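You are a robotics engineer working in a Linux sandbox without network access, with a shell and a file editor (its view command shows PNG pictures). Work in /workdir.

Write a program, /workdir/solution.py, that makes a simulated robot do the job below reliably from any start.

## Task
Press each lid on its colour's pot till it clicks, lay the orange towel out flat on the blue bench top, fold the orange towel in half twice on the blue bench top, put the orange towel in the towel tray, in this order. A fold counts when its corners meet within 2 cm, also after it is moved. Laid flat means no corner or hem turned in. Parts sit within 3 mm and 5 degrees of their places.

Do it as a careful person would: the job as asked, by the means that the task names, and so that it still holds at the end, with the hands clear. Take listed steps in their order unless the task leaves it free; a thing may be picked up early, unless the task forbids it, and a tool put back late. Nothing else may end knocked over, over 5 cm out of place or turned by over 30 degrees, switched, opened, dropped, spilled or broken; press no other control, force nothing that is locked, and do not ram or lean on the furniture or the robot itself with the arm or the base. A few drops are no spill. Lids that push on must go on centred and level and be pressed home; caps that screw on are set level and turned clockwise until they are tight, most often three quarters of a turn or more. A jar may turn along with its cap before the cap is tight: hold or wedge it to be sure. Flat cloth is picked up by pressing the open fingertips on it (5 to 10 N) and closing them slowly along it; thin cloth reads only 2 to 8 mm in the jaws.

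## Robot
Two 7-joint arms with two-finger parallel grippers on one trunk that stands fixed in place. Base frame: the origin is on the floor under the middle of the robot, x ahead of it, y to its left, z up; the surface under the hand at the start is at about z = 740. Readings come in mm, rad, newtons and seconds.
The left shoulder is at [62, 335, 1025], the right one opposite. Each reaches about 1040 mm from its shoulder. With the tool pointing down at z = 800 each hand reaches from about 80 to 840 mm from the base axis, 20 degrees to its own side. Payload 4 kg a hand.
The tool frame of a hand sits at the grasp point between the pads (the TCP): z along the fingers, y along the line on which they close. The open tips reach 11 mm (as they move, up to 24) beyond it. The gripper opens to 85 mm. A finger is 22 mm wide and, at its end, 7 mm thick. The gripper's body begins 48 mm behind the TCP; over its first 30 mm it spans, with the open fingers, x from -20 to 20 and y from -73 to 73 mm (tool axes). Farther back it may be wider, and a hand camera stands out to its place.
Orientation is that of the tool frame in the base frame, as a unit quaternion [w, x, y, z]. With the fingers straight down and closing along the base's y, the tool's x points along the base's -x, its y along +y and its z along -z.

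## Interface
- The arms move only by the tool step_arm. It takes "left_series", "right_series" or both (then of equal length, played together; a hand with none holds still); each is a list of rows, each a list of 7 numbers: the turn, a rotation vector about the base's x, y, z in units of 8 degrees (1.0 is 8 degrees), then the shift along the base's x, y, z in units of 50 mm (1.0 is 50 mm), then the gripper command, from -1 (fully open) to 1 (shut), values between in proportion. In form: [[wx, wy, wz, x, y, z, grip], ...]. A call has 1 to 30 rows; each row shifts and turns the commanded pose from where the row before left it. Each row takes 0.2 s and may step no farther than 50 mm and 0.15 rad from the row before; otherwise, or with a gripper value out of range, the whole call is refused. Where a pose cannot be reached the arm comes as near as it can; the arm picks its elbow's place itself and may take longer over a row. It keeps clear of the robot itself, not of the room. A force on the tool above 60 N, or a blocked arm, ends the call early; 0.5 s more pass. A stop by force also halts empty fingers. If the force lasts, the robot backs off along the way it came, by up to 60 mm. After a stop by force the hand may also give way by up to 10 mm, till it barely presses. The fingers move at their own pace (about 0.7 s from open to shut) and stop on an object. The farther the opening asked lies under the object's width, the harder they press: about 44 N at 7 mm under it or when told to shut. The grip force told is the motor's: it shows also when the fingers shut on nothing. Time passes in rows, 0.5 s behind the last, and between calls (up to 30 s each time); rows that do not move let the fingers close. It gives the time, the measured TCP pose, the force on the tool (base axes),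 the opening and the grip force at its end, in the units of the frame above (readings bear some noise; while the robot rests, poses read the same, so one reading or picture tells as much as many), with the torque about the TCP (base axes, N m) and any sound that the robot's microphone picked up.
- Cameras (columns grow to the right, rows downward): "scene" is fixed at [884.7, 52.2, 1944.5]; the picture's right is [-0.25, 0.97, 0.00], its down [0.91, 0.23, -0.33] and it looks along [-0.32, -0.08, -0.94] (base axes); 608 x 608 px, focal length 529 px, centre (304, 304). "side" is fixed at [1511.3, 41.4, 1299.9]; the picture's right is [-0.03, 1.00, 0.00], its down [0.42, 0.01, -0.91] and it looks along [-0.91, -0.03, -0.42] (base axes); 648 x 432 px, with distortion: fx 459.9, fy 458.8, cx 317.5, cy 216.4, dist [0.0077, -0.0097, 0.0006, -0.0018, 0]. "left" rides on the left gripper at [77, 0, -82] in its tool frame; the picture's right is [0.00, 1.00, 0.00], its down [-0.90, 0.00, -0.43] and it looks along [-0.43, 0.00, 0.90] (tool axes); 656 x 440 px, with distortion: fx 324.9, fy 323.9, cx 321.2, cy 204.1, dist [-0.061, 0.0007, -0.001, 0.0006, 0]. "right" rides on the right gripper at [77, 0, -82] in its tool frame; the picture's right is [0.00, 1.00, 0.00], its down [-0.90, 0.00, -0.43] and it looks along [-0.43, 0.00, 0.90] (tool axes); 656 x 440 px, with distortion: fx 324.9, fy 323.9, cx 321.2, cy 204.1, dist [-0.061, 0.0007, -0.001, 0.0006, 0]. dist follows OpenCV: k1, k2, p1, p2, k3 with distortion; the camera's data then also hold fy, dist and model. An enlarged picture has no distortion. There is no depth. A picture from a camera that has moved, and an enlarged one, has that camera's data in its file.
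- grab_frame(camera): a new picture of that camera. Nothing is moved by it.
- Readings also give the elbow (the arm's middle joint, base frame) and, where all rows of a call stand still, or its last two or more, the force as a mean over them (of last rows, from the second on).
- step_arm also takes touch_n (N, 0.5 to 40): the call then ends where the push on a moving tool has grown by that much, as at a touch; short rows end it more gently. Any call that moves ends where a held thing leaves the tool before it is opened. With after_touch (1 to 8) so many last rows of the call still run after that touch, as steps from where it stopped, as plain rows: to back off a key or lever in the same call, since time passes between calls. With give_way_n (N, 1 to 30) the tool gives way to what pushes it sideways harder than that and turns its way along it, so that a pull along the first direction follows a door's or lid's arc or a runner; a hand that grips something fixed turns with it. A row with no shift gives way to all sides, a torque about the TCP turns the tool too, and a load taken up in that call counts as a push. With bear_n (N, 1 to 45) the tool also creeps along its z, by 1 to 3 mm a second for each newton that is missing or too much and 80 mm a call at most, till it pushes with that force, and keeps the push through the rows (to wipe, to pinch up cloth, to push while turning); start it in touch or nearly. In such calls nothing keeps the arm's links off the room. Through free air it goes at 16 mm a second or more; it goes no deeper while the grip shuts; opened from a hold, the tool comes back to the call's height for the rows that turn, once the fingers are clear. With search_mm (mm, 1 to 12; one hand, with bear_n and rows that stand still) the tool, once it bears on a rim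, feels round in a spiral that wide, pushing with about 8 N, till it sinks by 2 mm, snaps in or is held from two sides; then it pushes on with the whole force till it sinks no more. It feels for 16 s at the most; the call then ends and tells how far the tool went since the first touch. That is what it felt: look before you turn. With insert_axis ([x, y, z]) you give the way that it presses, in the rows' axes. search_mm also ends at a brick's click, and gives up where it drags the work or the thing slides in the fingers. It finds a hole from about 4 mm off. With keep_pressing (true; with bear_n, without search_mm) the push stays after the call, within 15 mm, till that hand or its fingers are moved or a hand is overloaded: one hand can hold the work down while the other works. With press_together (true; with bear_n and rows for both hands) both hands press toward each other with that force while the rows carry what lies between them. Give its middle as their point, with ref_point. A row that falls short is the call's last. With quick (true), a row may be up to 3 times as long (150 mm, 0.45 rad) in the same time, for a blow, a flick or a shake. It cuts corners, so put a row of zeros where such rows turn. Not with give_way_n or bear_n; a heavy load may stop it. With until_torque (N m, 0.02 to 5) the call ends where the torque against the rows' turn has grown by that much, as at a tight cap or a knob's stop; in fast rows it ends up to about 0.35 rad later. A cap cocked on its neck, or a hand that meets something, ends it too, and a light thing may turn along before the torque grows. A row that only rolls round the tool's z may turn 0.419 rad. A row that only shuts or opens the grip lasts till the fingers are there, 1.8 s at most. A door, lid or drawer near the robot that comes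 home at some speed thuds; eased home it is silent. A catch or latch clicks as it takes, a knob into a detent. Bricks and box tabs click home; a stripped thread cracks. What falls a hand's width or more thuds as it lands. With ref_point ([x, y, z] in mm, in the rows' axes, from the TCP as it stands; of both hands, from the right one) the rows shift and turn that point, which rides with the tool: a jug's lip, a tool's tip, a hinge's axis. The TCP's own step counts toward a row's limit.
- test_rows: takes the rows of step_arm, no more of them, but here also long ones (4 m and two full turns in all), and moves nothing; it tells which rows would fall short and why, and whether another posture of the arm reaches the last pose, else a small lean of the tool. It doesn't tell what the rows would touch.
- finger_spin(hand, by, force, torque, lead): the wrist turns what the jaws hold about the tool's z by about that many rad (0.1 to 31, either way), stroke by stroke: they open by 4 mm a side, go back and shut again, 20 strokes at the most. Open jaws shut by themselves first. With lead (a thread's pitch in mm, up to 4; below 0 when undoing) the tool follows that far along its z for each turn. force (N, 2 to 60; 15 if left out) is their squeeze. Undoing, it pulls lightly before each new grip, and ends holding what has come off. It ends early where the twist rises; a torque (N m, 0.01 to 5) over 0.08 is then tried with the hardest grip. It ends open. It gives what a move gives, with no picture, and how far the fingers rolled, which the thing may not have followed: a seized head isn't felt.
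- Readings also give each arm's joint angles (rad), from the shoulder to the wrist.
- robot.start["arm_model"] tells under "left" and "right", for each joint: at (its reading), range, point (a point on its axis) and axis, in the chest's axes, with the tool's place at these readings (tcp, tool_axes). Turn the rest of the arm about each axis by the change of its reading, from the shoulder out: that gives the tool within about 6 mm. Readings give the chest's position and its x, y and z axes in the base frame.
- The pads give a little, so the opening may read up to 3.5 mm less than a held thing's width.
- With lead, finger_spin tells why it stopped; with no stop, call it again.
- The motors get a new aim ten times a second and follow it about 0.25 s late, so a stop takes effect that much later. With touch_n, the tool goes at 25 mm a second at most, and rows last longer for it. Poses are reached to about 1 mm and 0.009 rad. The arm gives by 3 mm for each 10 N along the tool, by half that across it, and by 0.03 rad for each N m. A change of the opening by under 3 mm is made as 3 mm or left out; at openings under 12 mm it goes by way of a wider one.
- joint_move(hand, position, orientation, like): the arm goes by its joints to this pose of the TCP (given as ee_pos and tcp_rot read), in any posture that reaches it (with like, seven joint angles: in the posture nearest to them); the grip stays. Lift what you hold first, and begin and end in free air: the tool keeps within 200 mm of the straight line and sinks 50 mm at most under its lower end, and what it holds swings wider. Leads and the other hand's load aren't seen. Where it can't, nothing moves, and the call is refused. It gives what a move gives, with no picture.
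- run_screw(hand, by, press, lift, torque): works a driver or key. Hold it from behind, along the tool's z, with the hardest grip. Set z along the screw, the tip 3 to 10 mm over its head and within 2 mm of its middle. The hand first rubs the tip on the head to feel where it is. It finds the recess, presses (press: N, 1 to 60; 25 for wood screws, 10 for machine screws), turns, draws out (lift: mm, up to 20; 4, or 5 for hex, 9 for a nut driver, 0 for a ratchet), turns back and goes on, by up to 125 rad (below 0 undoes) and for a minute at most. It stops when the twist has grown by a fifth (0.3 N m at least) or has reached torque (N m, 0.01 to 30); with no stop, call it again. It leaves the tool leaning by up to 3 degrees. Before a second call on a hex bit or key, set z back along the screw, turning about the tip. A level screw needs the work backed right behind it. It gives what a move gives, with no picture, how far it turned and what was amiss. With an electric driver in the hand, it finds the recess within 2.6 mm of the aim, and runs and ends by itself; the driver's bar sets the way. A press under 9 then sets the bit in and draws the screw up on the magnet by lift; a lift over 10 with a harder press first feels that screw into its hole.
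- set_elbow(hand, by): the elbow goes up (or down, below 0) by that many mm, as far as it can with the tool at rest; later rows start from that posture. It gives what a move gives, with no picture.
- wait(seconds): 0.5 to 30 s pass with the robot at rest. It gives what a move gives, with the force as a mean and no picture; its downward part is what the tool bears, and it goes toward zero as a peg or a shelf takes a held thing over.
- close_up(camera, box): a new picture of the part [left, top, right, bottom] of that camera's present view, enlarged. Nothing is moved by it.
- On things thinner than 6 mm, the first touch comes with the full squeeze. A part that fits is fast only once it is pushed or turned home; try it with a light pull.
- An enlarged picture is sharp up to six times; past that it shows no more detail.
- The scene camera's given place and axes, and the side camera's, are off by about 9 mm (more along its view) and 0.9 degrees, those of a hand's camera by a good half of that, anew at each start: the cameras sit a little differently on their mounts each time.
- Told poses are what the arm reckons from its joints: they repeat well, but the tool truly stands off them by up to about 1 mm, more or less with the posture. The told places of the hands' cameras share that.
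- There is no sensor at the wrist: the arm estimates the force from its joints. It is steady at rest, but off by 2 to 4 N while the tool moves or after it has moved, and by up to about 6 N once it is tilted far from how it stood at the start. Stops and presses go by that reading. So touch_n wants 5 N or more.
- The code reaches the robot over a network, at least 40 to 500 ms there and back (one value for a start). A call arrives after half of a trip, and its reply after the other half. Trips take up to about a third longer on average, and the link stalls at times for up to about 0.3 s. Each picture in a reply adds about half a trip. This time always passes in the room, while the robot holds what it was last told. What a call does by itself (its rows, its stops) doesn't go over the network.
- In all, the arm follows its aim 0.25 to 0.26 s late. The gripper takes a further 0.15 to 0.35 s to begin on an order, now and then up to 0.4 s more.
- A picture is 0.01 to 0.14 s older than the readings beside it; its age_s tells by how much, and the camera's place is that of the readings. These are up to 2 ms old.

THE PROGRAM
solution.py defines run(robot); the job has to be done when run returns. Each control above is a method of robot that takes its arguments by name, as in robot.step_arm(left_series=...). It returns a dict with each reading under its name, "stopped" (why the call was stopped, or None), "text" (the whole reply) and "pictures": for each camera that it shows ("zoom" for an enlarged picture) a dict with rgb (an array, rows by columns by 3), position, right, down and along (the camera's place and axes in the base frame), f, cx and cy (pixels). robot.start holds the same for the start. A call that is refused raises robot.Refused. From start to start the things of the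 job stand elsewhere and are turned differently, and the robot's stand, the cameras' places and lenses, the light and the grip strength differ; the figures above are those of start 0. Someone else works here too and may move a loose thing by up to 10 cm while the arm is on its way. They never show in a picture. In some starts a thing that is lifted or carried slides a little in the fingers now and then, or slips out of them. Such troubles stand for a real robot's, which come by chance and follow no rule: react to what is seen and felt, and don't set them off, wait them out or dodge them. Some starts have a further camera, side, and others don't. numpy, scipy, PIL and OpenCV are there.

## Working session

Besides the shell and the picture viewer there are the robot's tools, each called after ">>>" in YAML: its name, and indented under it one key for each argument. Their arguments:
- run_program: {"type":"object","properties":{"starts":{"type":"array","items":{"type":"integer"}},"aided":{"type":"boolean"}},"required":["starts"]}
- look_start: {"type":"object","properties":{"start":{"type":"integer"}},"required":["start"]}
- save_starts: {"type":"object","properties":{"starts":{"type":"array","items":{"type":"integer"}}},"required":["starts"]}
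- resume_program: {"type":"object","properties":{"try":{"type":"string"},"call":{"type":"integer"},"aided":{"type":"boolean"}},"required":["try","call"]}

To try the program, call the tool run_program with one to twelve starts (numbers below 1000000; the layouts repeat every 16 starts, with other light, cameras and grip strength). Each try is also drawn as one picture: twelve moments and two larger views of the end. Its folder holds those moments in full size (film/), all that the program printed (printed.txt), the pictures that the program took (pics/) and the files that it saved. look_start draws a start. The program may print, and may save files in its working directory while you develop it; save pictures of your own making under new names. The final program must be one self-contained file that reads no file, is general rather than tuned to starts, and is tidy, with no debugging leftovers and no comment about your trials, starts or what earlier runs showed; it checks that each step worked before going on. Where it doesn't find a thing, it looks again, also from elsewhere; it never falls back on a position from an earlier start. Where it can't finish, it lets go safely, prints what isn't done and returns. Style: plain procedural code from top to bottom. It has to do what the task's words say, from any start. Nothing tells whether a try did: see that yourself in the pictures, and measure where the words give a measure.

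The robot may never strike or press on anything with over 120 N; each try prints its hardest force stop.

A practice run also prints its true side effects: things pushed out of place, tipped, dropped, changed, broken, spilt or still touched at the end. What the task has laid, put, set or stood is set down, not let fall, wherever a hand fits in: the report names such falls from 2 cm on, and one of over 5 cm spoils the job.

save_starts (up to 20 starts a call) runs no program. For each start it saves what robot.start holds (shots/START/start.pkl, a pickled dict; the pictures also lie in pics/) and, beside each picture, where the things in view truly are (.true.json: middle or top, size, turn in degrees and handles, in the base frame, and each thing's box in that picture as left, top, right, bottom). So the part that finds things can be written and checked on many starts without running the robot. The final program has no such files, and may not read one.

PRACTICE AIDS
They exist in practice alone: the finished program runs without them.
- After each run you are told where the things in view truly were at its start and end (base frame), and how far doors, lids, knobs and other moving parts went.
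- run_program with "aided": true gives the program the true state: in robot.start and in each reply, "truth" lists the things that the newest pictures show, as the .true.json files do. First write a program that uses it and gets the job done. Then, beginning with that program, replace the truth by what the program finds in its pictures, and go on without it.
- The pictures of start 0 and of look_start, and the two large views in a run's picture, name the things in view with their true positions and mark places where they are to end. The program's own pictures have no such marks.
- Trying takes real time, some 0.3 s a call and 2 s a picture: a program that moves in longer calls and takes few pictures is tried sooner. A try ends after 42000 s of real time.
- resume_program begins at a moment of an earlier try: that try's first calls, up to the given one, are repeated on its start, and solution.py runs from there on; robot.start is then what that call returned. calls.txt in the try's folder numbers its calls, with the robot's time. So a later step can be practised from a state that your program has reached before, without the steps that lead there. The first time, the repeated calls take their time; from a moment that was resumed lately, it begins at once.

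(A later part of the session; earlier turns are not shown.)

```bash
cd /workdir; cat dev/story.py | head -30; python3 dev/story.py '116*' 2>&1 | cut -c1-700
```

```text
"""story.py RUNGLOB: the towel part of a trace, short"""
import sys,glob,re,numpy as np
for run in sorted(glob.glob('/workdir/runs/'+sys.argv[1])):
    print('==',run[14:]); t=0; n=0; on=False; tw=None; pre=None; ex=''; head=''
    for l in open(run+'/trace.txt'):
        l=l.rstrip(); m=re.search(r' t=([\d.]+)',l)
        if m: t=float(m[1])
        if re.match(r'\d+ ',l): n=int(l.split()[0]); head=l.split()[2]
        if l.startswith('     towel'): tw=np.array(eval(l[11:l.index('open')]))
        if l.startswith('## tray'): on=True
        if not on and 'all' not in sys.argv: continue
        c=lambda x:re.sub(r'array|np.float64|\s+(?=[\s\],])|\.(?=[,\] ])|(?<=\[) +','',x)
        if l.startswith('## examine'):
            f=re.findall(r'\]\), array\(\[([^\]]*)\]',l); ex=round(max(map(float,f[0].split(','))),1) if f else None
        elif l.startswith('## pinched'):
            p=np.array(re.search(r'\[([^\]]*)\]',l)[1].split(),float); d=np.linalg.norm(tw[:,:2]-p,axis=1) if tw is not None else [0]
            w=l.split(' w ')[1].split(); print(f'   {n} t{t:.0f} pinch {l.split()[2][0]} c{np.argmin(d)}@{min(d):.0f} flaw {ex} w {w[0]} lean {w[4]} tw {w[6]}'); ex=''
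        elif l.startswith('## LOST'): print(n,f't{t:.0f} LOST',re.findall(r'in (\w+)',l))
        elif l.startswith('## peaks'): print('  ',n,'peaks',re.findall(r'\), ([\d.]+), (?:np.float64\()?(-?[\d.]+)\)?, (\d+)\)',l)[:3])
        elif l.startswith('## taut'): print('  ',l[3:].split('[')[0])
        elif l.startswith('## REPORT'):
            if 'overview' in l or 'smoothed' in l: o=eval(l[l.index('[['):]); print('  ',n,l[10:l.index('[[')],[q[2] for q in o])
        elif l.startswith('## shape'):
            x=c(l[9:]); sz=re.findall(r'\[([^\]]*)\]',x)
            if float(sz[-1].split()[0])<60 and float(x.split()[-1])<7 and x!=pre: print('      shape',x)
            pre=x
        elif l.startswith('## undist'):
            if np.min(eval(l[15:].replace('None','0')))<.97: print('  ',n,c(l[3:]))
        elif l.startswith(('## ACTION','## STAGE','## strip','## tray','## keeper','## strokes','REF')): print(n,f't{t:.0f}',c(l[3:])[:110])
        elif '!!' in l and 'changed by as much' not in l and 'pushes with' not in l: print('  ',n,head[:40],l.strip()[3:130])
== 116_start180
173 t261 tray [591 426] -20 [304 244]
176 t265 strip 269.0 [-270 261]
   179 overview hems 88 176 sides 165 127 diag 107 248 top 799.0 open 0.28  [1, 16, 1, 1]
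179 t268 ACTION 0 []
   188 t295 pinch r c3@18 flaw 1.1 w 2.4 lean 0 tw -166
193 t311 keeper right False 2.4 [0.5, 0.4]
   204 overview hems 59 90 sides 216 89 diag 144 158 top 792.0 open 0.25  [2, 1, 18, 13]
204 t333 ACTION 0 []
   213 t357 pinch l c1@56 flaw 0.4 w 3.9 lean 0 tw 3
218 t373 keeper left False 3.6 [1.2]
   226 t398 pinch r c2@23 flaw 1.2 w 2.4 lean 1 tw -161
   taut False 390 
   235 raise_elbow<lay_as_triangle<take_hem_by_ left hand out of reach, approached as far as the arm can: row 1
   238 peaks [('0.5', '0.99', '115'), ('0.5', '0.06', '323'), ('0.8', '-0.17', '391')]
   245 overview hems 104 220 sides 243 384 diag 322 247 top 786.0 open 0.45  [34, 3, 1, 13]
245 t437 ACTION 0 [[(([452, -88]), 0.6), (([624, -219]), 2.0)]]
   251 t454 pinch l c3@20 flaw  w 2.4 lean 24 tw -180
   251 t454 pinch r c2@21 flaw  w 2.4 lean 6 tw -180
   taut True 214 
   265 overview hems 211 268 sides 285 195 diag 377 269 top 783.0 open 0.53  [1, 43, 13, 9]
265 t485 ACTION 1 []
   274 t508 pinch r c0@25 flaw 0.3 w 2.4 lean 4 tw -2
280 t526 keeper right True 2.4 [1.8]
   288 t548 pinch l c2@11 flaw 1.5 w 2.7 lean 0 tw 90
   taut False 389 
   297 raise_elbow<lay_as_triangle<take_hem_by_ right hand out of reach, approached as far as the arm can: row 1
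   300 peaks [('0.4', '0.99', '231'), ('1.1', '-0.05', '349'), ('1.5', '-0.74', '41')]
   308 t595 pinch l c1@23 flaw 0.4 w 2.4 lean 0 tw 180
   taut False 256 
   322 overview hems 284 282 sides 338 350 diag 437 453 top 750.0 open 0.78  [-106, -93, 6, 10]
      shape [435 1] -2 [324.7 289.1] [0.8 0.9] [5.7 0.9 1 5.1] 1.4
322 t627 ACTION draw
   332 overview hems 294 276 sides 432 432 diag 518 517 top 756.0 open 0.98  [1, 4, 4, 9]
      shape [521 -3] -1 [428.5 290.8] [13.5 8.6] [5.2 2.9 5.6 6.6] 2.3
336 t661 STAGE flat
   348 t688 pinch l c1@196 flaw  w 2.4 lean 4 tw -180
   348 t688 pinch r c0@198 flaw  w 2.4 lean 4 tw -180
   357 overview hems 294 286 sides 9 9 diag 292 288 top 757.0 open 0.51  [5, 9, 6, 1]
357 t711 STAGE fold1
      shape [467 -5] -90 [295.5 217.8] [3.3 2.2] [0.6 0.9 4.7 3.4] 1.2
   370 t738 pinch r c0@41 flaw  w 7.5 lean 6 tw -180
   370 t738 pinch l c3@208 flaw  w 2.4 lean 6 tw 82
   386 t762 pinch r c0@47 flaw  w 3.3 lean 6 tw 180
   394 carry<lay_doubled right hand out of reach, approached as far as the arm can: row 8 (row 8: the arm would meet the other arm; short by 13.0 mm and
394 t774 LOST ['lay_doubled', 'stations', 'carry']
== 116_start181
147 t247 tray [524 331] 20 [300 240]
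150 t252 strip 272.0 [-320 166]
   156 overview hems 88 211 sides 179 144 diag 134 263 top 790.0 open 0.28  [1, 11, 1, 1]
156 t259 ACTION 0 []
   165 t282 pinch r c3@27 flaw 0.5 w 2.4 lean 0 tw -176
170 t298 keeper right True 2.4 [0.4, 1.2, 1.1]
   178 t320 pinch l c1@51 flaw 0.4 w 2.0 lean 0 tw 134
   taut False 389 
   187 raise_elbow<lay_as_triangle<take_hem_by_ right hand out of reach, approached as far as the arm can: row 1
   190 peaks [('0.4', '-0.13', '333'), ('0.6', '0.99', '232'), ('1.4', '-0.05', '393')]
   198 t368 pinch l c2@24 flaw 0.5 w 2.4 lean 0 tw -179
   taut False 255 
   212 overview hems 288 290 sides 359 352 diag 453 464 top 754.0 open 0.79  [14, 3, -91, -95]
      shape [442 -80] 0 [334 288.9] [0.3 2.4] [2.8 0.8 0.8 3] 1.3
212 t403 ACTION draw
   222 overview hems 283 296 sides 432 436 diag 520 523 top 754.0 open 1.0  [14, 4, 1, 2]
      shape [523 -76] 0 [432.2 290.4] [4.3 8.4] [2.4 1.7 3.1 0.9] 2.1
226 t438 STAGE flat
   238 t468 pinch l c2@200 flaw  w 2.4 lean 4 tw -180
   238 t468 pinch r c0@198 flaw  w 2.4 lean 4 tw 180
   247 overview hems 294 296 sides 5 5 diag 295 295 top 754.0 open 0.5  [1, 1, 2, 3]
247 t492 STAGE fold1
      shape [466 -19] 89 [294.4 209.6] [1.4 1.1] [2.2 2.5 0.2 1.4] 1.2
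   257 t513 pinch r c0@46 flaw  w 4.1 lean 6 tw -180
   257 t513 pinch l c0@204 flaw  w 2.4 lean 6 tw 82
   279 overview hems 3 7 sides 7 6 diag 4 8 top 759.0 open 0.26  [3, 1, 1, 4]
279 t554 STAGE fold2
      shape [482 -22] 8 [212.4 144.4] [13.6 10] [0.7 0.5 0.4 13.7] 3.9
287 t573 tray [526 327] 20 [300 231]
   295 t592 pinch l c0@226 flaw  w 6.0 lean 7 tw 90
   304 overview hems 9 13 sides 9 6 diag 6 18 top 775.0 open 0.26  [10, 6, 5, 11]
      shape [528 350] 19 [208.5 145.6] [1.3 1.5] [1.5 1.6 3.9 0.2] 1.6
304 t611 STAGE tray
== 116_start182
161 t238 tray [556 352] 11 [301 241]
164 t242 strip 274.0 [-269 206]
   170 overview hems 89 163 sides 150 136 diag 124 231 top 801.0 open 0.24  [1, 17, 1, 1]
170 t246 ACTION 0 []
   182 t274 pinch r c1@34 flaw 1.1 w 9.6 lean 0 tw -8
187 t290 keeper right False 9.2 [0.4, 1.2]
   199 overview hems 71 196 sides 166 90 diag 139 192 top 788.0 open 0.28  [2, 34, 3, 5]
199 t319 ACTION 0 []
   207 t341 pinch r c3@7 flaw 0.3 w 4.0 lean 0 tw 177
213 t358 keeper right False 3.6 [1.6, 2.3]
   221 t372 pinch l c1@17 flaw 1.5 w 3.2 lean 0 tw 90
   taut False 390 
   230 raise_elbow<lay_as_triangle<take_hem_by_ right hand out of reach, approached as far as the arm can: row 1
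   233 peaks [('0.6', '0.98', '225'), ('1.7', '0.89', '288'), ('1.9', '-0.22', '370')]
   241 t412 pinch l c2@20 flaw 0.5 w 2.4 lean 0 tw -180
   taut False 259 
   255 overview hems 278 280 sides 332 345 diag 454 418 top 751.0 open 0.73  [11, 1, -94, -133]
255 t445 ACTION draw
   265 overview hems 272 286 sides 416 429 diag 514 499 top 757.0 open 0.98  [11, 1, 1, 17]
      shape [523 -32] 0 [425.4 287.2] [9.3 8.9] [14.6 1.5 11.2 1] 1.5
265 t470 ACTION smooth
265 t470 strokes -1 ['right']
   271 smoothed hems 272 286 sides 420 429 diag 514 502 top 755.0 open 0.98  [11, 1, 1, 15]
271 t487 strokes 1 ['left']
   277 smoothed hems 278 286 sides 420 433 diag 514 509 top 755.0 open 0.99  [11, 3, 1, 15]
   280 overview hems 278 286 sides 420 433 diag 514 509 top 755.0 open 0.99  [11, 3, 1, 15]
      shape [525 -32] 0 [426 287] [0.8 8.2] [8.5 2.2 6.2 1.5] 1.4
284 t516 ACTION 0 [[(([309, -172]), 0.6), (([315, 115]), 0.6)], [(([315, 115]), 0.6), (([309, -172]), 0.6)], [(([737, -
   290 t541 pinch l c1@21 flaw  w 2.4 lean 6 tw 180
   290 t541 pinch r c0@23 flaw  w 2.4 lean 6 tw -175
   taut False 254 
   304 overview hems 283 292 sides 344 342 diag 452 443 top 747.0 open 0.75  [-107, -120, 3, 1]
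      shape [429 -33] 1 [315.8 287.6] [11.3 9.8] [2 1.5 0.7 7] 1.5
304 t569 ACTION draw
   314 overview hems 288 289 sides 430 434 diag 520 519 top 750.0 open 0.99  [1, 10, 3, 1]
      shape [523 -29] -1 [432.7 289.5] [2.5 3.5] [0.5 5.4 5.5 8] 1.4
318 t601 STAGE flat
   324 undisturbed 0.961
   330 t622 pinch l c1@197 flaw  w 2.4 lean 4 tw -180
   330 t622 pinch r c0@196 flaw  w 2.4 lean 4 tw -180
   339 overview hems 288 293 sides 14 15 diag 293 288 top 758.0 open 0.5  [14, 15, 1, 16]
339 t644 STAGE fold1
      shape [470 -20] -89 [292.1 216.9] [1.5 2.2] [0.4 0.5 3.5 2.5] 1.4
   349 t664 pinch r c0@43 flaw  w 2.4 lean 6 tw -180
   349 t664 pinch l c0@208 flaw  w 2.4 lean 6 tw 82
   371 overview hems 78 13 sides 23 62 diag 16 58 top 767.0 open 0.29  [4, 1, 1, 3]
371 t697 STAGE fold2
      shape [506 12] 11 [227.7 159.2] [27.9 27.6] [3.6 15.8 5.5 1.2] 6.4
371 t697 LOST ['see_to_towel', 'fold_again']
   380 overview hems 78 13 sides 23 62 diag 16 58 top 767.0 open 0.29  [4, 1, 1, 3]
      shape [505 11] 11 [225.5 157.9] [27 27.9] [3.5 17.2 6.2 1.6] 6.3
380 t712 ACTION 0 []
   389 t738 pinch r c3@17 flaw 0.6 w 4.0 lean 0 tw 180
394 t752 keeper right False 3.6 [1.2]
== 116_start183
172 t272 tray [627 358] -12 [301 240]
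175 t276 strip 322.0 [-269 210]
   181 overview hems 87 183 sides 163 114 diag 87 249 top 800.0 open 0.28  [1, 13, 1, 1]
181 t280 ACTION 0 []
   190 t305 pinch r c3@22 flaw 0.5 w 2.3 lean 8 tw -174
195 t321 keeper right True 2.3 [0.4, 1.1]
   203 t335 pinch l c1@46 flaw 0.4 w 2.9 lean 0 tw 134
   taut False 389 
   212 raise_elbow<lay_as_triangle<take_hem_by_ right hand out of reach, approached as far as the arm can: row 1
   215 peaks [('0.4', '-0.09', '336'), ('0.6', '0.99', '241'), ('0.9', '0.6', '418')]
   223 t377 pinch l c2@21 flaw 0.6 w 2.3 lean 0 tw -178
   taut False 257 
   237 overview hems 290 291 sides 356 359 diag 463 459 top 750.0 open 0.79  [10, 1, -91, -93]
      shape [492 -26] 1 [333.2 286.7] [7 5.3] [4.4 2 2.3 3.9] 1.3
237 t407 ACTION draw
   247 overview hems 284 295 sides 436 431 diag 521 522 top 752.0 open 1.0  [10, 1, 3, 1]
      shape [560 -26] -1 [431.7 290.1] [9.1 10.6] [5 3.5 4.6 2.2] 1.3
251 t439 STAGE flat
   257 undisturbed 0.954
   263 t465 pinch l c2@197 flaw  w 2.3 lean 4 tw -180
   263 t465 pinch r c3@199 flaw  w 2.3 lean 4 tw 180
   272 overview hems 295 296 sides 3 7 diag 295 296 top 752.0 open 0.5  [1, 1, 4, 2]
272 t488 STAGE fold1
      shape [466 -20] -90 [294.6 210.1] [4 0.9] [0.4 0.7 3.8 2.9] 1.2
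   282 t506 pinch r c3@46 flaw  w 4.4 lean 6 tw 180
   282 t506 pinch l c0@209 flaw  w 2.1 lean 6 tw 82
   304 overview hems 11 7 sides 5 14 diag 4 15 top 761.0 open 0.26  [1, 1, 1, 3]
304 t540 STAGE fold2
      shape [480 16] 7 [215.8 146.2] [14.7 11.6] [0.3 0.8 2.9 17.9] 3.1
308 t549 LOST ['see_to_towel', 'fold_again']
   317 overview hems 11 7 sides 5 14 diag 4 15 top 761.0 open 0.26  [1, 1, 1, 3]
      shape [481 16] 7 [215 145.1] [16.7 11.7] [0.4 1.3 2.9 18.4] 2.9
317 t564 ACTION 0 []
   326 t589 pinch r c3@20 flaw 0.6 w 2.3 lean 0 tw -176
331 t603 keeper right True 2.3 [1.0, 2.6, 3.0]
   339 t621 pinch l c1@54 flaw 1.0 w 1.3 lean 0 tw 55
   taut True 345 
   348 raise_elbow<lay_as_triangle<take_hem_by_ right hand out of reach, approached as far as the arm can: row 1
   351 peaks [('0.4', '-0.02', '321'), ('1.0', '0.49', '378'), ('1.5', '0.17', '31')]
   359 overview hems 290 212 sides 314 235 diag 175 441 top 773.0 open 0.65  [1, 1, 12, 1]
359 t663 ACTION 0 [[(([398, -45]), 0.4), (([533, 212]), 0.5)], [(([533, 212]), 0.5), (([398, -45]), 0.4)]]
   365 t680 pinch l c1@22 flaw  w 2.3 lean 4 tw -177
   365 t680 pinch r c0@21 flaw  w 2.3 lean 6 tw 175
   taut False 257 
   379 overview hems 288 290 sides 358 349 diag 455 459 top 748.0 open 0.8  [-92, -90, 1, 7]
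      shape [493 -31] -2 [331.2 287.5] [6.4 3.4] [2.4 8.6 3.6 0.5] 6.4
379 t709 ACTION draw
   389 overview hems 295 284 sides 434 435 diag 521 523 top 749.0 open 0.98  [1, 1, 1, 7]
      shape [558 -26] 0 [431.6 288.9] [1.7 9.8] [3.7 5.6 3.4 2.6] 1.9
393 t740 STAGE flat
   399 undisturbed 0.959
   405 t765 pinch l c1@198 flaw  w 2.3 lean 4 tw 180
   405 t765 pinch r c0@197 flaw  w 2.3 lean 4 tw -180
   414 overview hems 295 294 sides 3 2 diag 294 295 top 751.0 open 0.5  [3, 4, 2, 1]
414 t787 STAGE fold1
      shape [470 -21] -90 [293 216.1] [0.6 0.1] [0.5 0.2 4.5 3.8] 1.1
== 116_start184
157 t222 tray [526 256] 24 [300 240]
160 t227 strip 219.0 [-370 85]
   168 overview hems 86 191 sides 176 128 diag 105 259 top 800.0 open 0.26  [1, 15, 1, 1]
168 t246 ACTION 0 []
   178 t274 pinch r c3@24 flaw 0.6 w 2.3 lean 0 tw -180
183 t291 keeper right True 2.3 [0.4, 1.5, 1.4]
   191 t308 pinch l c1@52 flaw 0.4 w 2.1 lean 0 tw 133
   taut False 390 
   200 raise_elbow<lay_as_triangle<take_hem_by_ right hand out of reach, approached as far as the arm can: row 1
   203 peaks [('0.5', '0.99', '230'), ('0.8', '0.43', '399'), ('1.3', '0.99', '322')]
   212 t353 pinch l c2@24 flaw 0.4 w 2.3 lean 0 tw 178
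   taut False 258 
   226 overview hems 290 290 sides 394 393 diag 489 490 top 747.0 open 0.91  [3, 3, -48, -49]
      shape [406 -140] 1 [381 288.9] [1.3 3.6] [2.8 1 0.1 3.7] 1.2
226 t384 ACTION draw
   236 overview hems 286 297 sides 438 434 diag 524 525 top 748.0 open 1.0  [3, 3, 2, 1]
      shape [523 -142] 0 [432.8 289.3] [6.7 3.1] [2.7 1.6 3.2 4.1] 1.4
239 t415 STAGE flat
   245 undisturbed 0.95
   252 t444 pinch l c2@197 flaw  w 2.3 lean 4 tw 180
   252 t444 pinch r c3@199 flaw  w 2.3 lean 4 tw -180
   261 overview hems 294 297 sides 5 7 diag 294 297 top 753.0 open 0.5  [1, 1, 3, 2]
261 t466 STAGE fold1
      shape [463 -82] -90 [293.2 209.3] [2.6 1] [0.6 0.6 2.6 2.9] 1.2
   272 t486 pinch r c0@46 flaw  w 4.0 lean 6 tw 180
   272 t486 pinch l c0@202 flaw  w 2.1 lean 10 tw 82
   294 overview hems 4 7 sides 2 11 diag 7 6 top 762.0 open 0.26  [3, 1, 1, 5]
294 t519 STAGE fold2
      shape [510 -64] 11 [209.2 146.7] [17 4.1] [5 6.1 0.8 1.7] 4.0
302 t536 tray [526 257] 24 [300 239]
   309 t549 pinch l c2@230 flaw  w 2.7 lean 6 tw 90
   318 overview hems 5 8 sides 7 7 diag 5 11 top 773.0 open 0.25  [9, 7, 5, 12]
      shape [516 268] 30 [205.6 145.8] [6.5 15.6] [0.3 4.4 4.7 2.9] 1.5
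318 t566 STAGE tray
== 116_start185
146 t195 tray [591 329] -5 [301 241]
149 t199 strip 321.0 [-372 196]
   155 overview hems 92 194 sides 158 81 diag 66 248 top 799.0 open 0.29  [1, 18, 1, 1]
155 t203 ACTION 0 []
   164 t226 pinch r c3@23 flaw 0.7 w 2.4 lean 0 tw -166
< truncated lines 264-309 >
... flaw 0.6 w 2.4 lean 0 tw -170
182 t320 keeper right True 2.0 [1.6]
   190 t339 pinch l c1@17 flaw 1.8 w 2.4 lean 0 tw 90
   taut False 392 
   199 raise_elbow<lay_as_triangle<take_hem_by_ right hand out of reach, approached as far as the arm can: row 1
   202 peaks [('0.5', '0.05', '344'), ('1.4', '0.96', '417'), ('1.5', '0.38', '29')]
   210 overview hems 261 205 sides 329 201 diag 166 387 top 783.0 open 0.58  [1, 1, 4, 1]
210 t386 ACTION 0 [[(([513, -48]), 0.5), (([708, 51]), 2.0)]]
   217 t412 pinch l c1@88 flaw  w 2.0 lean 0 tw 0
   217 t412 pinch r c0@21 flaw  w 2.0 lean 14 tw 174
   taut True 169 
   234 overview hems 218 186 sides 343 298 diag 402 342 top 763.0 open 0.62  [-92, -1, 17, 22]
234 t451 ACTION 1 [[(([669, 93]), 0.8), (([696, -133]), 0.9)], [(([696, -133]), 0.9), (([669, 93]), 0.8)]]
   240 t475 pinch l c2@16 flaw  w 3.6 lean 18 tw -180
   240 t475 pinch r c3@4 flaw  w 2.4 lean 16 tw 173
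   taut True 197 
   254 overview hems 258 231 sides 333 258 diag 394 363 top 761.0 open 0.62  [4, 1, -134, -101]
254 t506 ACTION draw
   264 overview hems 258 222 sides 426 402 diag 493 462 top 771.0 open 0.86  [4, 1, 2, 1]
      shape [590 -98] 2 [431.9 249] [6.3 35.9] [3.6 8.1 8.7 3.8] 2.7
264 t533 ACTION draw
   274 overview hems 273 214 sides 422 399 diag 488 465 top 759.0 open 0.87  [4, 1, 2, 1]
      shape [612 -92] -1 [428.2 247.9] [6.7 5.8] [6.6 0.4 10.6 7.2] 3.0
274 t558 ACTION 2 [[(([822, -222]), 0.5), (([809, 49]), 2.0)], [(([395, 37]), 0.7), (([400, -210]), 0.9)], [(([400, -21
   281 t582 pinch l c1@13 flaw  w 2.4 lean 22 tw 170
   281 t582 pinch r c0@21 flaw  w 2.0 lean 20 tw -170
   taut True 235 
   295 overview hems 276 277 sides 344 345 diag 460 422 top 754.0 open 0.75  [-104, -114, 9, 14]
      shape [525 -80] 4 [316.6 289.2] [17.6 6.1] [1.7 0.4 2.9 13.6] 1.2
295 t613 ACTION draw
   305 overview hems 280 276 sides 418 424 diag 520 489 top 754.0 open 1.0  [1, 13, 10, 14]
      shape [609 -97] 1 [430.7 290.8] [0.2 2.3] [1.1 10.9 7.2 11.4] 1.4
305 t637 ACTION smooth
305 t637 strokes -1 ['left', 'right']
   311 withdraw<smooth_out stopped in row 3 (left hand): the held thing left the tool; the commanded pose is now the measured one
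   311 smoothed hems 283 277 sides 420 426 diag 518 496 top 754.0 open 0.99  [1, 12, 9, 14]
311 t654 strokes 1 ['right']
   317 smoothed hems 284 282 sides 422 429 diag 520 501 top 757.0 open 0.99  [1, 12, 9, 17]
   321 overview hems 284 282 sides 422 429 diag 520 501 top 757.0 open 0.99  [1, 12, 9, 17]
      shape [605 -91] 2 [425.8 289.8] [6.7 1.3] [0.3 2.3 4.3 6.3] 1.4
325 t691 STAGE flat
   337 t714 pinch l c1@192 flaw  w 2.4 lean 4 tw -180
   337 t714 pinch r c3@191 flaw  w 2.4 lean 4 tw 180
   346 overview hems 285 294 sides 7 16 diag 291 288 top 755.0 open 0.51  [7, 15, 1, 1]
346 t737 STAGE fold1
      shape [512 -35] 89 [292.8 214.2] [2.5 3.8] [4.2 1 0.3 0.6] 1.2
   357 t760 pinch r c0@45 flaw  w 3.2 lean 6 tw -180
   357 t760 pinch l c3@204 flaw  w 2.0 lean 13 tw 82
== 116_start187
146 t229 tray [455 345] 5 [299 227]
149 t234 strip 271.0 [-320 211]
   155 overview hems 81 184 sides 165 144 diag 104 245 top 800.0 open 0.24  [1, 11, 1, 1]
155 t240 ACTION 0 []
   164 t268 pinch r c3@26 flaw 0.7 w 2.4 lean 0 tw -165
169 t284 keeper right True 2.4 [0.9]
   177 t298 pinch l c1@48 flaw 1.0 w 1.9 lean 0 tw -127
   taut True 361 
   186 raise_elbow<lay_as_triangle<take_hem_by_ right hand out of reach, approached as far as the arm can: row 1
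   189 peaks [('0.4', '0.06', '302'), ('0.5', '0.66', '392'), ('1.2', '-0.7', '31')]
   197 overview hems 287 143 sides 270 292 diag 127 359 top 776.0 open 0.5  [1, 3, 1, 12]
197 t346 ACTION 0 [[(([661, 176]), 0.5), (([427, 7]), 0.5)], [(([427, 7]), 0.5), (([661, 176]), 0.5)]]
   204 t375 pinch l c1@24 flaw  w 2.4 lean 0 tw 9
   204 t375 pinch r c0@21 flaw  w 2.4 lean 0 tw 173
   taut False 257 
   218 overview hems 286 288 sides 349 358 diag 449 460 top 758.0 open 0.78  [-105, -92, 2, 18]
      shape [438 -56] -3 [324.6 286.1] [2.9 8.5] [0.8 2.2 0.9 6.9] 1.4
218 t410 ACTION draw
   228 overview hems 294 284 sides 429 436 diag 522 519 top 758.0 open 0.99  [1, 5, 2, 18]
      shape [523 -48] -2 [430.8 289.2] [5.7 3] [0.4 2.4 3.3 3.6] 1.3
232 t445 STAGE flat
   244 t476 pinch l c1@199 flaw  w 2.4 lean 4 tw 180
   244 t476 pinch r c0@197 flaw  w 2.4 lean 4 tw -180
   253 overview hems 296 281 sides 23 6 diag 294 283 top 753.0 open 0.5  [1, 6, 1, 1]
253 t499 STAGE fold1
      shape [468 -19] -90 [293.3 216.6] [4.7 1.1] [0.7 1.2 2.3 4.9] 1.3
   264 t524 pinch r c3@44 flaw  w 4.3 lean 6 tw 180
   264 t524 pinch l c3@208 flaw  w 1.9 lean 7 tw 82
   286 overview hems 8 28 sides 23 15 diag 7 18 top 758.0 open 0.26  [3, 1, 1, 4]
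286 t563 STAGE fold2
      shape [499 -6] 6 [215.4 144.1] [5.2 2.4] [2.8 0.5 2.6 2] 1.6
294 t585 tray [455 345] 5 [300 228]
   302 t602 pinch l c3@221 flaw  w 5.3 lean 6 tw 90
   311 overview hems 7 28 sides 20 14 diag 12 21 top 768.0 open 0.25  [11, 5, 6, 8]
      shape [462 349] 18 [210.1 145.6] [13.8 16.8] [0.2 1.2 7.9 2.8] 3.8
311 t622 STAGE tray
== 116_start188
146 t253 tray [666 262] -6 [302 241]
149 t258 strip 371.0 [-319 128]
   155 overview hems 91 192 sides 163 112 diag 112 246 top 800.0 open 0.24  [1, 18, 1, 1]
155 t263 ACTION 0 []
   164 t292 pinch r c3@25 flaw 0.6 w 2.4 lean 1 tw -172
169 t308 keeper right True 2.4 [0.4, 1.9, 1.7]
   177 t327 pinch l c1@50 flaw 0.4 w 2.1 lean 0 tw 133
   taut False 390 
   186 raise_elbow<lay_as_triangle<take_hem_by_ right hand out of reach, approached as far as the arm can: row 1
   189 peaks [('0.5', '-0.13', '325'), ('1.7', '-0.7', '47'), ('1.7', '0.89', '223')]
   197 overview hems 165 160 sides 285 302 diag 159 375 top 771.0 open 0.5  [1, 2, 1, 10]
197 t375 ACTION 0 []
   206 t402 pinch r c0@25 flaw 0.5 w 2.7 lean 0 tw 180
   221 overview hems 89 171 sides 259 15 diag 93 182 top 795.0 open 0.29  [1, 1, 3, 1]
221 t446 ACTION 0 []
   229 t470 pinch l c1@30 flaw 0.7 w 2.4 lean 14 tw 177
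234 t488 keeper left True 2.4 [1.2, 1.6]
   242 ease_up<pinch stopped in row 6 (right hand): the held thing left the tool; the commanded pose is now the measured one
   242 t511 pinch r c0@61 flaw 1.2 w 0.0 lean 0 tw -123
   246 t527 pinch r c0@45 flaw  w 2.1 lean 0 tw -123
   taut False 389 
   255 raise_elbow<lay_as_triangle<take_hem_by_ left hand out of reach, approached as far as the arm can: row 1
   258 peaks [('0.6', '0.96', '239'), ('1.4', '-0.07', '287'), ('1.7', '0.52', '31')]
   266 t573 pinch r c3@7 flaw 1.4 w 2.7 lean 0 tw -170
   taut False 259 
   280 overview hems 292 286 sides 196 210 diag 358 348 top 758.0 open 0.56  [1, 1, 1, 14]
      shape [556 -97] -88 [289.9 223.9] [11 3.7] [1.3 0.2 10.9 8.5] 2.7
280 t609 ACTION 0 [[(([457, -256]), 0.9), (([440, 33]), 2.0)]]
   286 t630 pinch l c2@26 flaw  w 4.8 lean 4 tw -180
   286 t630 pinch r c3@19 flaw  w 2.4 lean 4 tw 179
   taut False 256 
   300 overview hems 162 284 sides 288 205 diag 339 299 top 792.0 open 0.47  [9, 23, 7, 12]
300 t663 ACTION 1 []
   309 t687 pinch l c0@27 flaw 0.4 w 2.4 lean 18 tw 1
314 t704 keeper left True 2.1 [1.9, 2.8]
   323 t730 pinch r c2@9 flaw 1.4 w 2.4 lean 0 tw -90
   taut False 391 
   332 raise_elbow<lay_as_triangle<take_hem_by_ left hand out of reach, approached as far as the arm can: row 1
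   335 peaks [('0.5', '-0.13', '346'), ('1.3', '1.0', '232'), ('1.5', '-0.98', '25')]
   343 t774 pinch r c1@27 flaw 0.9 w 2.4 lean 0 tw -167
== 116_start189
156 t250 tray [571 152] 4 [301 241]
159 t255 strip 370.0 [-420 23]
   167 overview hems 92 205 sides 159 99 diag 100 246 top 799.0 open 0.27  [1, 27, 1, 1]
167 t278 ACTION 0 []
   176 t305 pinch r c1@35 flaw 1.4 w 3.6 lean 0 tw -12
181 t321 keeper right False 3.1 [0.5, 2.7]
   191 overview hems 22 168 sides 286 148 diag 142 290 top 800.0 open 0.25  [13, 35, 7, 4]
191 t340 ACTION 0 []
   200 t367 pinch l c1@23 flaw 1.4 w 2.1 lean 28 tw -159
205 t382 keeper left True 1.7 [1.4, 1.6]
   213 t400 pinch r c2@13 flaw 1.4 w 2.7 lean 0 tw -90
   taut False 387 
   222 raise_elbow<lay_as_triangle<take_hem_by_ left hand out of reach, approached as far as the arm can: row 1
   225 peaks [('0.5', '-0.01', '307'), ('2.7', '0.07', '36'), ('3.0', '0.86', '384')]
   236 overview hems 111 180 sides 287 264 diag 362 176 top 796.0 open 0.32  [1, 3, 1, 1]
236 t449 ACTION 0 []
   245 t478 pinch l c3@23 flaw 0.5 w 2.3 lean 14 tw 179
250 t493 keeper left True 2.3 [1.2, 1.8]
   258 t513 pinch r c1@44 flaw 1.2 w 2.3 lean 0 tw -135
   taut False 388 
   268 raise_elbow<lay_as_triangle<take_hem_by_ left hand out of reach, approached as far as the arm can: row 1
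   271 peaks [('0.4', '-0.09', '319'), ('1.1', '0.87', '421'), ('1.1', '0.93', '234')]
   279 t553 pinch r c2@18 flaw 0.9 w 2.3 lean 0 tw -162
   taut False 256 
   293 overview hems 291 290 sides 350 358 diag 459 456 top 748.0 open 0.79  [1, 2, -90, -92]
      shape [539 -206] -2 [330.2 285.3] [0.7 5.4] [1.3 3.2 0.8 5.6] 1.6
293 t584 ACTION draw
   303 overview hems 289 290 sides 436 428 diag 517 524 top 752.0 open 1.0  [1, 1, 12, 1]
      shape [609 -199] 0 [430 287.1] [1.8 0.6] [1.2 3.1 4.6 4.6] 1.5
306 t616 ACTION 0 [[(([394, -57]), 0.7), (([398, -345]), 0.9)], [(([398, -345]), 0.9), (([394, -57]), 0.7)], [(([822, -
   312 t637 pinch l c0@22 flaw  w 0.8 lean 28 tw 147
   312 t637 pinch r c1@32 flaw  w 2.1 lean 18 tw 157
   316 t648 pinch l c0@26 flaw  w 0.8 lean 28 tw 147
   323 overview hems 289 292 sides 420 411 diag 503 511 top 755.0 open 0.96  [1, 1, 12, 1]
      shape [625 -200] 1 [415.9 288.2] [0.4 4.9] [2.6 2.9 5.7 4.3] 1.5
323 t669 ACTION smooth
323 t669 strokes -1 []
323 t669 strokes 1 []
   326 overview hems 289 292 sides 420 411 diag 503 511 top 755.0 open 0.96  [1, 1, 12, 1]
      shape [625 -200] 1 [415.8 288.1] [0.8 4.5] [2.9 2.8 5.7 4.3] 1.5
326 t672 ACTION 1 [[(([832, -341]), 0.6), (([830, -50]), 0.7)], [(([830, -50]), 0.7), (([832, -341]), 0.6)], [(([416, -
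   332 t693 pinch l c3@24 flaw  w 2.3 lean 4 tw 179
   332 t693 pinch r c2@22 flaw  w 2.3 lean 4 tw -178
   taut False 256 
   346 overview hems 289 291 sides 349 360 diag 463 453 top 747.0 open 0.81  [1, 1, -87, -93]
      shape [539 -200] 0 [332.4 287.8] [3.4 5.6] [3.1 0.6 0.3 5.1] 1.6
346 t725 ACTION draw
   356 overview hems 285 292 sides 433 431 diag 518 521 top 751.0 open 1.0  [1, 1, 11, 1]
      shape [609 -198] 0 [429.2 287.7] [4.3 1] [2.3 3.7 3.3 4.4] 1.6
== 116_start190
156 t251 tray [575 277] -13 [301 240]
159 t257 strip 273.0 [-370 126]
   167 overview hems 122 195 sides 207 81 diag 93 275 top 797.0 open 0.29  [1, 1, 1, 1]
167 t280 ACTION 0 []
   176 t305 pinch r c1@21 flaw 0.5 w 2.3 lean 0 tw -7
181 t323 keeper right True 2.3 [0.8, 2.0, 2.1]
   189 t340 pinch l c3@66 flaw 1.1 w 2.0 lean 0 tw 140
   taut True 364 
   198 raise_elbow<lay_as_triangle<take_hem_by_ right hand out of reach, approached as far as the arm can: row 1
   201 peaks [('0.4', '1.0', '218'), ('0.6', '0.34', '376'), ('1.0', '0.98', '362')]
   209 t384 pinch l c0@24 flaw 0.3 w 2.3 lean 0 tw -177
   taut False 255 
   223 overview hems 287 294 sides 359 354 diag 462 457 top 748.0 open 0.8  [-90, -92, 1, 1]
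      shape [448 -121] 0 [323.1 286.5] [1 8.4] [4.2 0.8 2.2 1.5] 1.4
223 t421 ACTION draw
   233 overview hems 294 289 sides 435 436 diag 525 523 top 749.0 open 1.0  [6, 2, 1, 1]
      shape [522 -123] 1 [432.3 289.3] [0.3 6] [3.5 1 5.8 0.5] 1.4
236 t453 STAGE flat
   248 t477 pinch l c0@198 flaw  w 2.3 lean 4 tw -180
   248 t477 pinch r c1@198 flaw  w 2.3 lean 4 tw 180
   257 overview hems 297 296 sides 7 5 diag 299 294 top 754.0 open 0.5  [7, 4, 3, 1]
257 t500 STAGE fold1
      shape [471 -43] 90 [292.5 216.8] [5.1 0.3] [1.6 4.1 0.5 1.8] 1.3
   268 t523 pinch r c1@46 flaw  w 3.2 lean 6 tw 180
   268 t523 pinch l c2@212 flaw  w 2.3 lean 8 tw 82
   290 overview hems 15 6 sides 10 6 diag 14 10 top 766.0 open 0.26  [1, 11, 9, 3]
290 t563 STAGE fold2
      shape [494 -73] 10 [217.3 145] [14.6 4] [3.6 1.6 0.4 1.6] 1.5
294 t574 LOST ['see_to_towel', 'fold_again']
   304 overview hems 15 6 sides 10 6 diag 14 10 top 766.0 open 0.26  [1, 11, 9, 3]
      shape [494 -74] 10 [215.3 143.6] [13.8 5.2] [4.1 1.4 1.3 1.4] 1.7
304 t598 ACTION 0 []
   313 t627 pinch r c2@20 flaw 0.5 w 3.2 lean 1 tw 179
   327 overview hems 148 105 sides 43 26 diag 132 126 top 794.0 open 0.22  [2, 1, 1, 1]
327 t664 ACTION 0 []
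   336 t688 pinch l c3@109 flaw 0.7 w 3.6 lean 2 tw 172
   352 overview hems 100 73 sides 34 17 diag 104 72 top 795.0 open 0.22  [1, 11, 1, 5]
      shape [489 -134] 24 [196.4 143.4] [44.3 4.7] [20.4 28.4 13.6 15.5] 6.1
== 116_start191
145 t209 tray [597 361] 27 [300 240]
148 t213 strip 321.0 [-319 186]
   151 overview hems 86 212 sides 185 103 diag 95 268 top 802.0 open 0.28  [1, 6, 1, 1]
151 t216 ACTION 0 []
   160 t242 pinch r c3@22 flaw 0.4 w 2.3 lean 0 tw -177
165 t258 keeper right True 2.3 [0.4]
   173 t274 pinch l c1@50 flaw 0.4 w 2.0 lean 0 tw 133
   taut False 389 
   182 raise_elbow<lay_as_triangle<take_hem_by_ right hand out of reach, approached as far as the arm can: row 1
   185 peaks [('0.5', '-0.1', '337'), ('0.6', '0.99', '227'), ('1.1', '0.18', '398')]
   194 t319 pinch l c2@23 flaw 0.5 w 2.3 lean 0 tw -180
   taut False 257 
   208 overview hems 293 294 sides 352 355 diag 457 462 top 753.0 open 0.81  [13, 3, -93, -93]
      shape [491 -63] 0 [334.7 290.1] [0.7 4.8] [3.3 0.8 0.6 4.6] 1.2
208 t351 ACTION draw
   218 overview hems 291 296 sides 428 434 diag 519 524 top 754.0 open 0.98  [14, 3, 4, 3]
      shape [558 -67] 0 [433 289.3] [0.7 0.6] [1.3 1.9 2.9 2.4] 1.2
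222 t384 STAGE flat
   235 t418 pinch l c2@187 flaw  w 2.3 lean 4 tw -180
   235 t418 pinch r c0@198 flaw  w 2.3 lean 4 tw -180
   244 overview hems 296 296 sides 9 9 diag 302 290 top 759.0 open 0.51  [1, 1, 6, 7]
244 t439 STAGE fold1
      shape [467 -17] 88 [294.3 208.7] [3.6 1] [2.6 3.3 0.5 4.2] 1.3
   250 undisturbed 0.955
   257 t467 pinch r c3@43 flaw  w 6.8 lean 6 tw -180
   257 t467 pinch l c0@202 flaw  w 2.3 lean 6 tw 82
   273 t490 pinch r c3@47 flaw  w 4.0 lean 6 tw -180
   295 overview hems 3 8 sides 4 5 diag 5 4 top 760.0 open 0.26  [5, 3, 1, 7]
295 t524 STAGE fold2
      shape [481 -5] 9 [208.4 142] [11.3 1.1] [1.7 1.3 0.8 2.4] 1.4
299 t533 LOST ['see_to_towel', 'fold_again']
   308 overview hems 3 8 sides 4 5 diag 5 4 top 760.0 open 0.26  [5, 3, 1, 7]
      shape [481 -4] 9 [207.1 140.8] [10.9 1.8] [0.8 2 0.4 2.6] 1.4
308 t549 ACTION 0 []
   317 t576 pinch r c3@25 flaw 0.5 w 2.9 lean 0 tw -180
   332 overview hems 118 80 sides 36 82 diag 61 150 top 806.0 open 0.2  [5, 1, 1, 1]
332 t615 ACTION 0 []
   340 t631 pinch l c1@89 flaw 1.6 w 3.2 lean 0 tw 90
   354 overview hems 267 166 sides 62 79 diag 213 230 top 795.0 open 0.28  [1, 23, 4, 1]
354 t666 ACTION 0 [[(([363, -12]), 0.7), (([597, 2]), 2.0)]]
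   360 t687 pinch l c0@69 flaw  w 2.0 lean 0 tw 0
   360 t687 pinch r c2@48 flaw  w 0.0 lean 12 tw 166
   364 t698 pinch r c1@47 flaw  w 0.0 lean 12 tw 166
   371 overview hems 272 162 sides 69 92 diag 214 235 top 799.0 open 0.3  [1, 1, 8, 1]
```

```bash
cd /workdir; for n in 181 183 184 185 187 190 191; do echo == $n; grep -h "hem heights\|## meet\|STAGE\|LOST\|REPORT slant" runs/116_start$n/trace.txt | cut -c1-200; done
```

```text
== 181
## hem heights [-25.  -1.   2.   2.   1.   1.   2.   2.   3.]
## REPORT slant hems 283 296 sides 432 436 diag 520 523 top 754.0 open 1.0 [[734, -217, 14], [741, 66, 4], [305, 77, 1], [302, -219, 2]]
## STAGE flat
## STAGE fold1
## STAGE fold2
## meet 7.2 145.9
## hem heights [-25.   3.   6.   9.   9.   9.   6.   7.   7.]
## REPORT slant hems 3 7 sides 7 6 diag 4 8 top 759.0 open 0.26 [[395, -105, 3], [396, -107, 1], [392, -103, 1], [389, -108, 4]]
## meet 22.0 150.1
## STAGE tray
== 183
## hem heights [-25.   1.   3.   3.   3.   4.   4.   4.   4.]
## REPORT slant hems 284 295 sides 436 431 diag 521 522 top 752.0 open 1.0 [[773, -174, 10], [779, 110, 1], [348, 127, 3], [337, -168, 1]]
## STAGE flat
## STAGE fold1
## STAGE fold2
## meet 21.0 145.8
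## hem heights [-25. -13.   7.  13.  16.  15.  14.  10.   9.]
## REPORT slant hems 11 7 sides 5 14 diag 4 15 top 761.0 open 0.26 [[389, -66, 1], [399, -70, 1], [388, -62, 1], [384, -67, 3]]
## LOST [' "solution.py", line 1693, in see_to_towel\n    plan = fold_again(plan)\n  ', ' "solution.py", line 1648, in fold_again\n    raise Lost\n<run_path>.Lost\n']
## hem heights [-25.   0.   2.   3.   3.   3.   2.   2.   1.]
## REPORT slant hems 295 284 sides 434 435 diag 521 523 top 749.0 open 0.98 [[344, -176, 1], [342, 119, 1], [777, 114, 1], [778, -170, 7]]
## STAGE flat
## STAGE fold1
== 184
## hem heights [-25.  -1.   1.   1.   1.   1.   1.   2.   2.]
## REPORT slant hems 286 297 sides 438 434 diag 524 525 top 748.0 open 1.0 [[742, -288, 3], [744, -2, 3], [310, 8, 2], [304, -289, 1]]
## STAGE flat
## STAGE fold1
## STAGE fold2
## meet 5.8 151.4
## hem heights [-25.   0.   6.   8.   9.  10.  10.   9.   8.]
## REPORT slant hems 4 7 sides 2 11 diag 7 6 top 762.0 open 0.26 [[429, -157, 3], [429, -161, 1], [433, -151, 1], [430, -156, 5]]
## meet 14.3 154.2
## STAGE tray
== 185
## hem heights [-25.  -6.   1.   6.   7.   7.   6.   4.   2.]
## REPORT slant hems 286 292 sides 435 437 diag 524 522 top 749.0 open 1.0 [[779, -232, 2], [777, 54, 3], [340, 54, 1], [344, -238, 1]]
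## STAGE flat
## STAGE fold1
## STAGE fold2
## meet 21.0 147.9
## hem heights [-25. -12.   1.   8.  11.  11.  10.   8.   8.]
## REPORT slant hems 8 10 sides 2 18 diag 11 9 top 768.0 open 0.25 [[424, -123, 1], [432, -125, 1], [416, -116, 1], [423, -123, 3]]
## meet 24.0 153.9
## LOST [' "solution.py", line 1694, in see_to_towel\n    put_in_tray(plan)\n    ~~~~~~~~~~~^^^^^^\n  ', ' "solution.py", line 1679, in put_in_tray\n    raise Lost\n<run_path>.Lost\n']
== 187
## hem heights [-25.  -2.   0.   1.   2.   3.   4.   4.   3.]
## REPORT slant hems 294 284 sides 429 436 diag 522 519 top 758.0 open 0.99 [[305, -189, 1], [309, 105, 5], [745, 91, 2], [734, -192, 18]]
## STAGE flat
## STAGE fold1
## STAGE fold2
## meet 16.6 150.4
## hem heights [-25.  -2.   1.   8.  11.  13.  13.  12.  11.]
## REPORT slant hems 8 28 sides 23 15 diag 7 18 top 758.0 open 0.26 [[402, -89, 3], [401, -81, 1], [403, -96, 1], [416, -71, 4]]
## meet 17.0 154.5
## STAGE tray
== 190
## hem heights [-25.  -1.   0.   1.   2.   3.   4.   4.   4.]
## REPORT slant hems 294 289 sides 435 436 diag 525 523 top 749.0 open 1.0 [[304, 24, 6], [303, -270, 2], [739, -270, 1], [739, 19, 1]]
## STAGE flat
## STAGE fold1
## STAGE fold2
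## meet 5.0 148.3
## hem heights [-25.  14.  19.  23.  22.  22.  18.  13.  11.]
## REPORT slant hems 15 6 sides 10 6 diag 14 10 top 766.0 open 0.26 [[397, -152, 1], [403, -162, 11], [407, -158, 9], [405, -157, 3]]
## LOST [' "solution.py", line 1693, in see_to_towel\n    plan = fold_again(plan)\n  ', ' "solution.py", line 1648, in fold_again\n    raise Lost\n<run_path>.Lost\n']
== 191
## hem heights [-25.   2.   3.   3.   4.   4.   4.   3.   2.]
## REPORT slant hems 291 296 sides 428 434 diag 519 524 top 754.0 open 0.98 [[770, -216, 14], [777, 75, 3], [343, 78, 4], [342, -218, 3]]
## STAGE flat
## STAGE fold1
## STAGE fold2
## meet 3.6 145.4
## hem heights [-25.  11.  15.  16.  16.  15.  12.  10.   9.]
## REPORT slant hems 3 8 sides 4 5 diag 5 4 top 760.0 open 0.26 [[395, -93, 5], [393, -94, 3], [394, -90, 1], [392, -95, 7]]
## LOST [' "solution.py", line 1693, in see_to_towel\n    plan = fold_again(plan)\n  ', ' "solution.py", line 1648, in fold_again\n    raise Lost\n<run_path>.Lost\n']
```

```bash
cd /workdir; cat dev/curl3.py; cat dev/stack.py; cat dev/viz.py
```

```text
import sys; sys.path.insert(0,'/workdir/dev')
from viz import *
R=[]
for run in sorted(sum((glob.glob('/workdir/runs/'+g) for g in sys.argv[1:]),[])):
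    prev=None
    for f in sorted(glob.glob(run+'/shot_*.pkl')):
        d=pickle.load(open(f,'rb'))
        if 'overview' in ' '.join(d['who']) or 'look_down' in d['who']: prev=f
        if 'corner_stands_up' in d['who']:
            a=shot(prev); b=shot(f); pa=s.plan_of(a); pb=s.plan_of(b); sh=s.shape_of(pa); al=sh['along']; lf=s.left_of(al)
            c=min(sh['corners'],key=lambda c:c@(al+lf)); o=np.array(b['truth']['orange towel']['own_corners']); near=o[np.linalg.norm(o[:,:2]-c,axis=1)<45]
            q=(s.largest_outline(pb['orange'],300)-c)@np.column_stack([al,lf])
            q=(np.argwhere(pb['orange'])+s.PLAN_ORIGIN-c)@np.column_stack([al,lf]); q=q[(q[:,0]<25)&(q[:,0]>-50)]
            past=lambda lo,hi:np.max(-q[(q[:,1]>=lo)&(q[:,1]<hi),0],initial=-25)
            edge=q[q[:,0]>5,1].min() if (q[:,0]>5).any() else 0
            R.append((len(near)>1,near[:,2].max()-740,b['name'],past(-10,40),past(-15,edge+8)-min(past(edge+y,edge+y+5) for y in range(15,35,5)),edge))
for r in sorted(R): print(r[0],'z %2.0f'%r[1],r[2],'past %3.0f spike %3.0f edge %3.0f'%r[3:])
"""stack.py RUN:n ...: plan of the folded towel with true corners"""
import sys; sys.path.insert(0,'/workdir/dev')
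from viz import *
ims=[]
for item in sys.argv[2:]:
    run,ns=item.split(':'); run=sorted(glob.glob('/workdir/runs/*'+run))[-1]
    for n in ns.split(','):
        v=shot(f'{run}/shot_{int(n):03d}.pkl'); t=v['truth']['orange towel']; o=np.array(t['own_corners'])
        plan=s.plan_of(v,o[:,2].min()+2); im=np.ascontiguousarray((plan['rgb'][...,::-1]*255).astype(np.uint8))
        c=np.array(t['centre'][:2]); size=400; k=size/290; P=lambda p:(p[1]-s.PLAN_ORIGIN[1],p[0]-s.PLAN_ORIGIN[0]); cc=P(c)
        im=cv2.warpAffine(im,np.array([[k,0,size/2-k*cc[0]],[0,k,size/2-k*cc[1]]]),(size,size),flags=cv2.INTER_CUBIC)
        Q=lambda p:(int(size/2+k*(p[1]-c[1])),int(size/2+k*(p[0]-c[0])))
        for p in o: cv2.circle(im,Q(p),2,(255,0,255),-1)
        cv2.putText(im,v['name']+' %d'%max(np.linalg.norm(a-b) for a in o for b in o),(4,size-8),0,.5,(0,255,255),2); ims.append(im)
grid(ims,int(sys.argv[1]))
import sys,glob,json,os; sys.path.insert(0,'/workdir'); sys.path.insert(0,'/workdir/dev')
import numpy as np, cv2, importlib, pickle
import solution as s
from tracer import load
s.state.setdefault("near",200)
from scipy.spatial.transform import Rotation
def mkview(p,rgb,tool=np.eye(3),m=np.zeros(6)):
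    sm=cv2.GaussianBlur(rgb,(0,0),.8).astype(np.float32)/255
    return dict(rgb=sm,hsv=cv2.cvtColor(sm,cv2.COLOR_RGB2HSV),tool=tool,place=np.array(p['position'])+tool@m[:3],axes=Rotation.from_rotvec(tool@m[3:]).as_matrix()@np.column_stack([p['right'],p['down'],p['along']]),
      lens=np.array([[p['f'],0,p['cx']],[0,p.get('fy',p['f']),p['cy']],[0,0,1]],float),distortion=np.array(p.get('dist',np.zeros(5)),float))
def shot(f):
    d=load(f); h=d['camera']; m=np.zeros(6); tool=np.eye(3)
    if h in s.HANDS:
        tool=Rotation.from_quat(np.roll(d['state'][h+'_tcp_rot'],-1)).as_matrix(); m=d.get('mount',{}).get(h,m)
    v=mkview(d['cam'],d['cam']['rgb'],tool,m); v['hand']=h; v['truth']={t['name']:t for t in d.get('truth') or []}; v['who']=d['who']; v['name']=f.split('/')[-2][4:].replace('start','s')+':'+f[-7:-4]
    return v
def draw(v,size=600,plan=None,centre=None,span=None):
    plan=plan or s.plan_of(v); im=np.ascontiguousarray((plan['rgb'][...,::-1]*255).astype(np.uint8))
    P=lambda p:(int(round(p[1]-s.PLAN_ORIGIN[1])),int(round(p[0]-s.PLAN_ORIGIN[0])))
    for p in plan['outline']: im[P(p)[::-1]]=(255,0,0)
    for c in s.corners_of(plan):
        col=(0,255,0) if c['flaw']<1 else (0,0,255)
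        cv2.line(im,P(c['tip']),P(c['tip']+45*c['hem']),col,2); cv2.line(im,P(c['tip']),P(c['tip']+45*c['side']),col,1)
        cv2.putText(im,f"{c['flaw']:.1f}/{np.argmax(c['flaws'])}",P(c['tip']-c['inward']*22+[0,-22]),0,.5,(0,0,0),2)
    t=v.get('truth',{}).get('orange towel')
    if t:
        for i,c in enumerate(t['own_corners']): cv2.circle(im,P(c),4,(255,0,255),-1 if c[2]<752 else 1)
    if centre is None:
        a=v['axes'][:,2]; centre=(v['place']+a*(742-v['place'][2])/a[2])[:2]
    span=span or min(700,(v['place'][2]-740)*1.6)
    k=size/span; c=P(centre); im=cv2.warpAffine(im,np.array([[k,0,size/2-k*c[0]],[0,k,size/2-k*c[1]]]),(size,size))
    cv2.putText(im,v.get('name',''),(4,16),0,.5,(0,255,255),2)
    return im
def grid(ims,cols,out='/workdir/v/a.png'):
    ims=list(ims)
    while len(ims)%cols: ims.append(ims[0]*0)
    cv2.imwrite(out,np.vstack([np.hstack(ims[i:i+cols]) for i in range(0,len(ims),cols)]))
```

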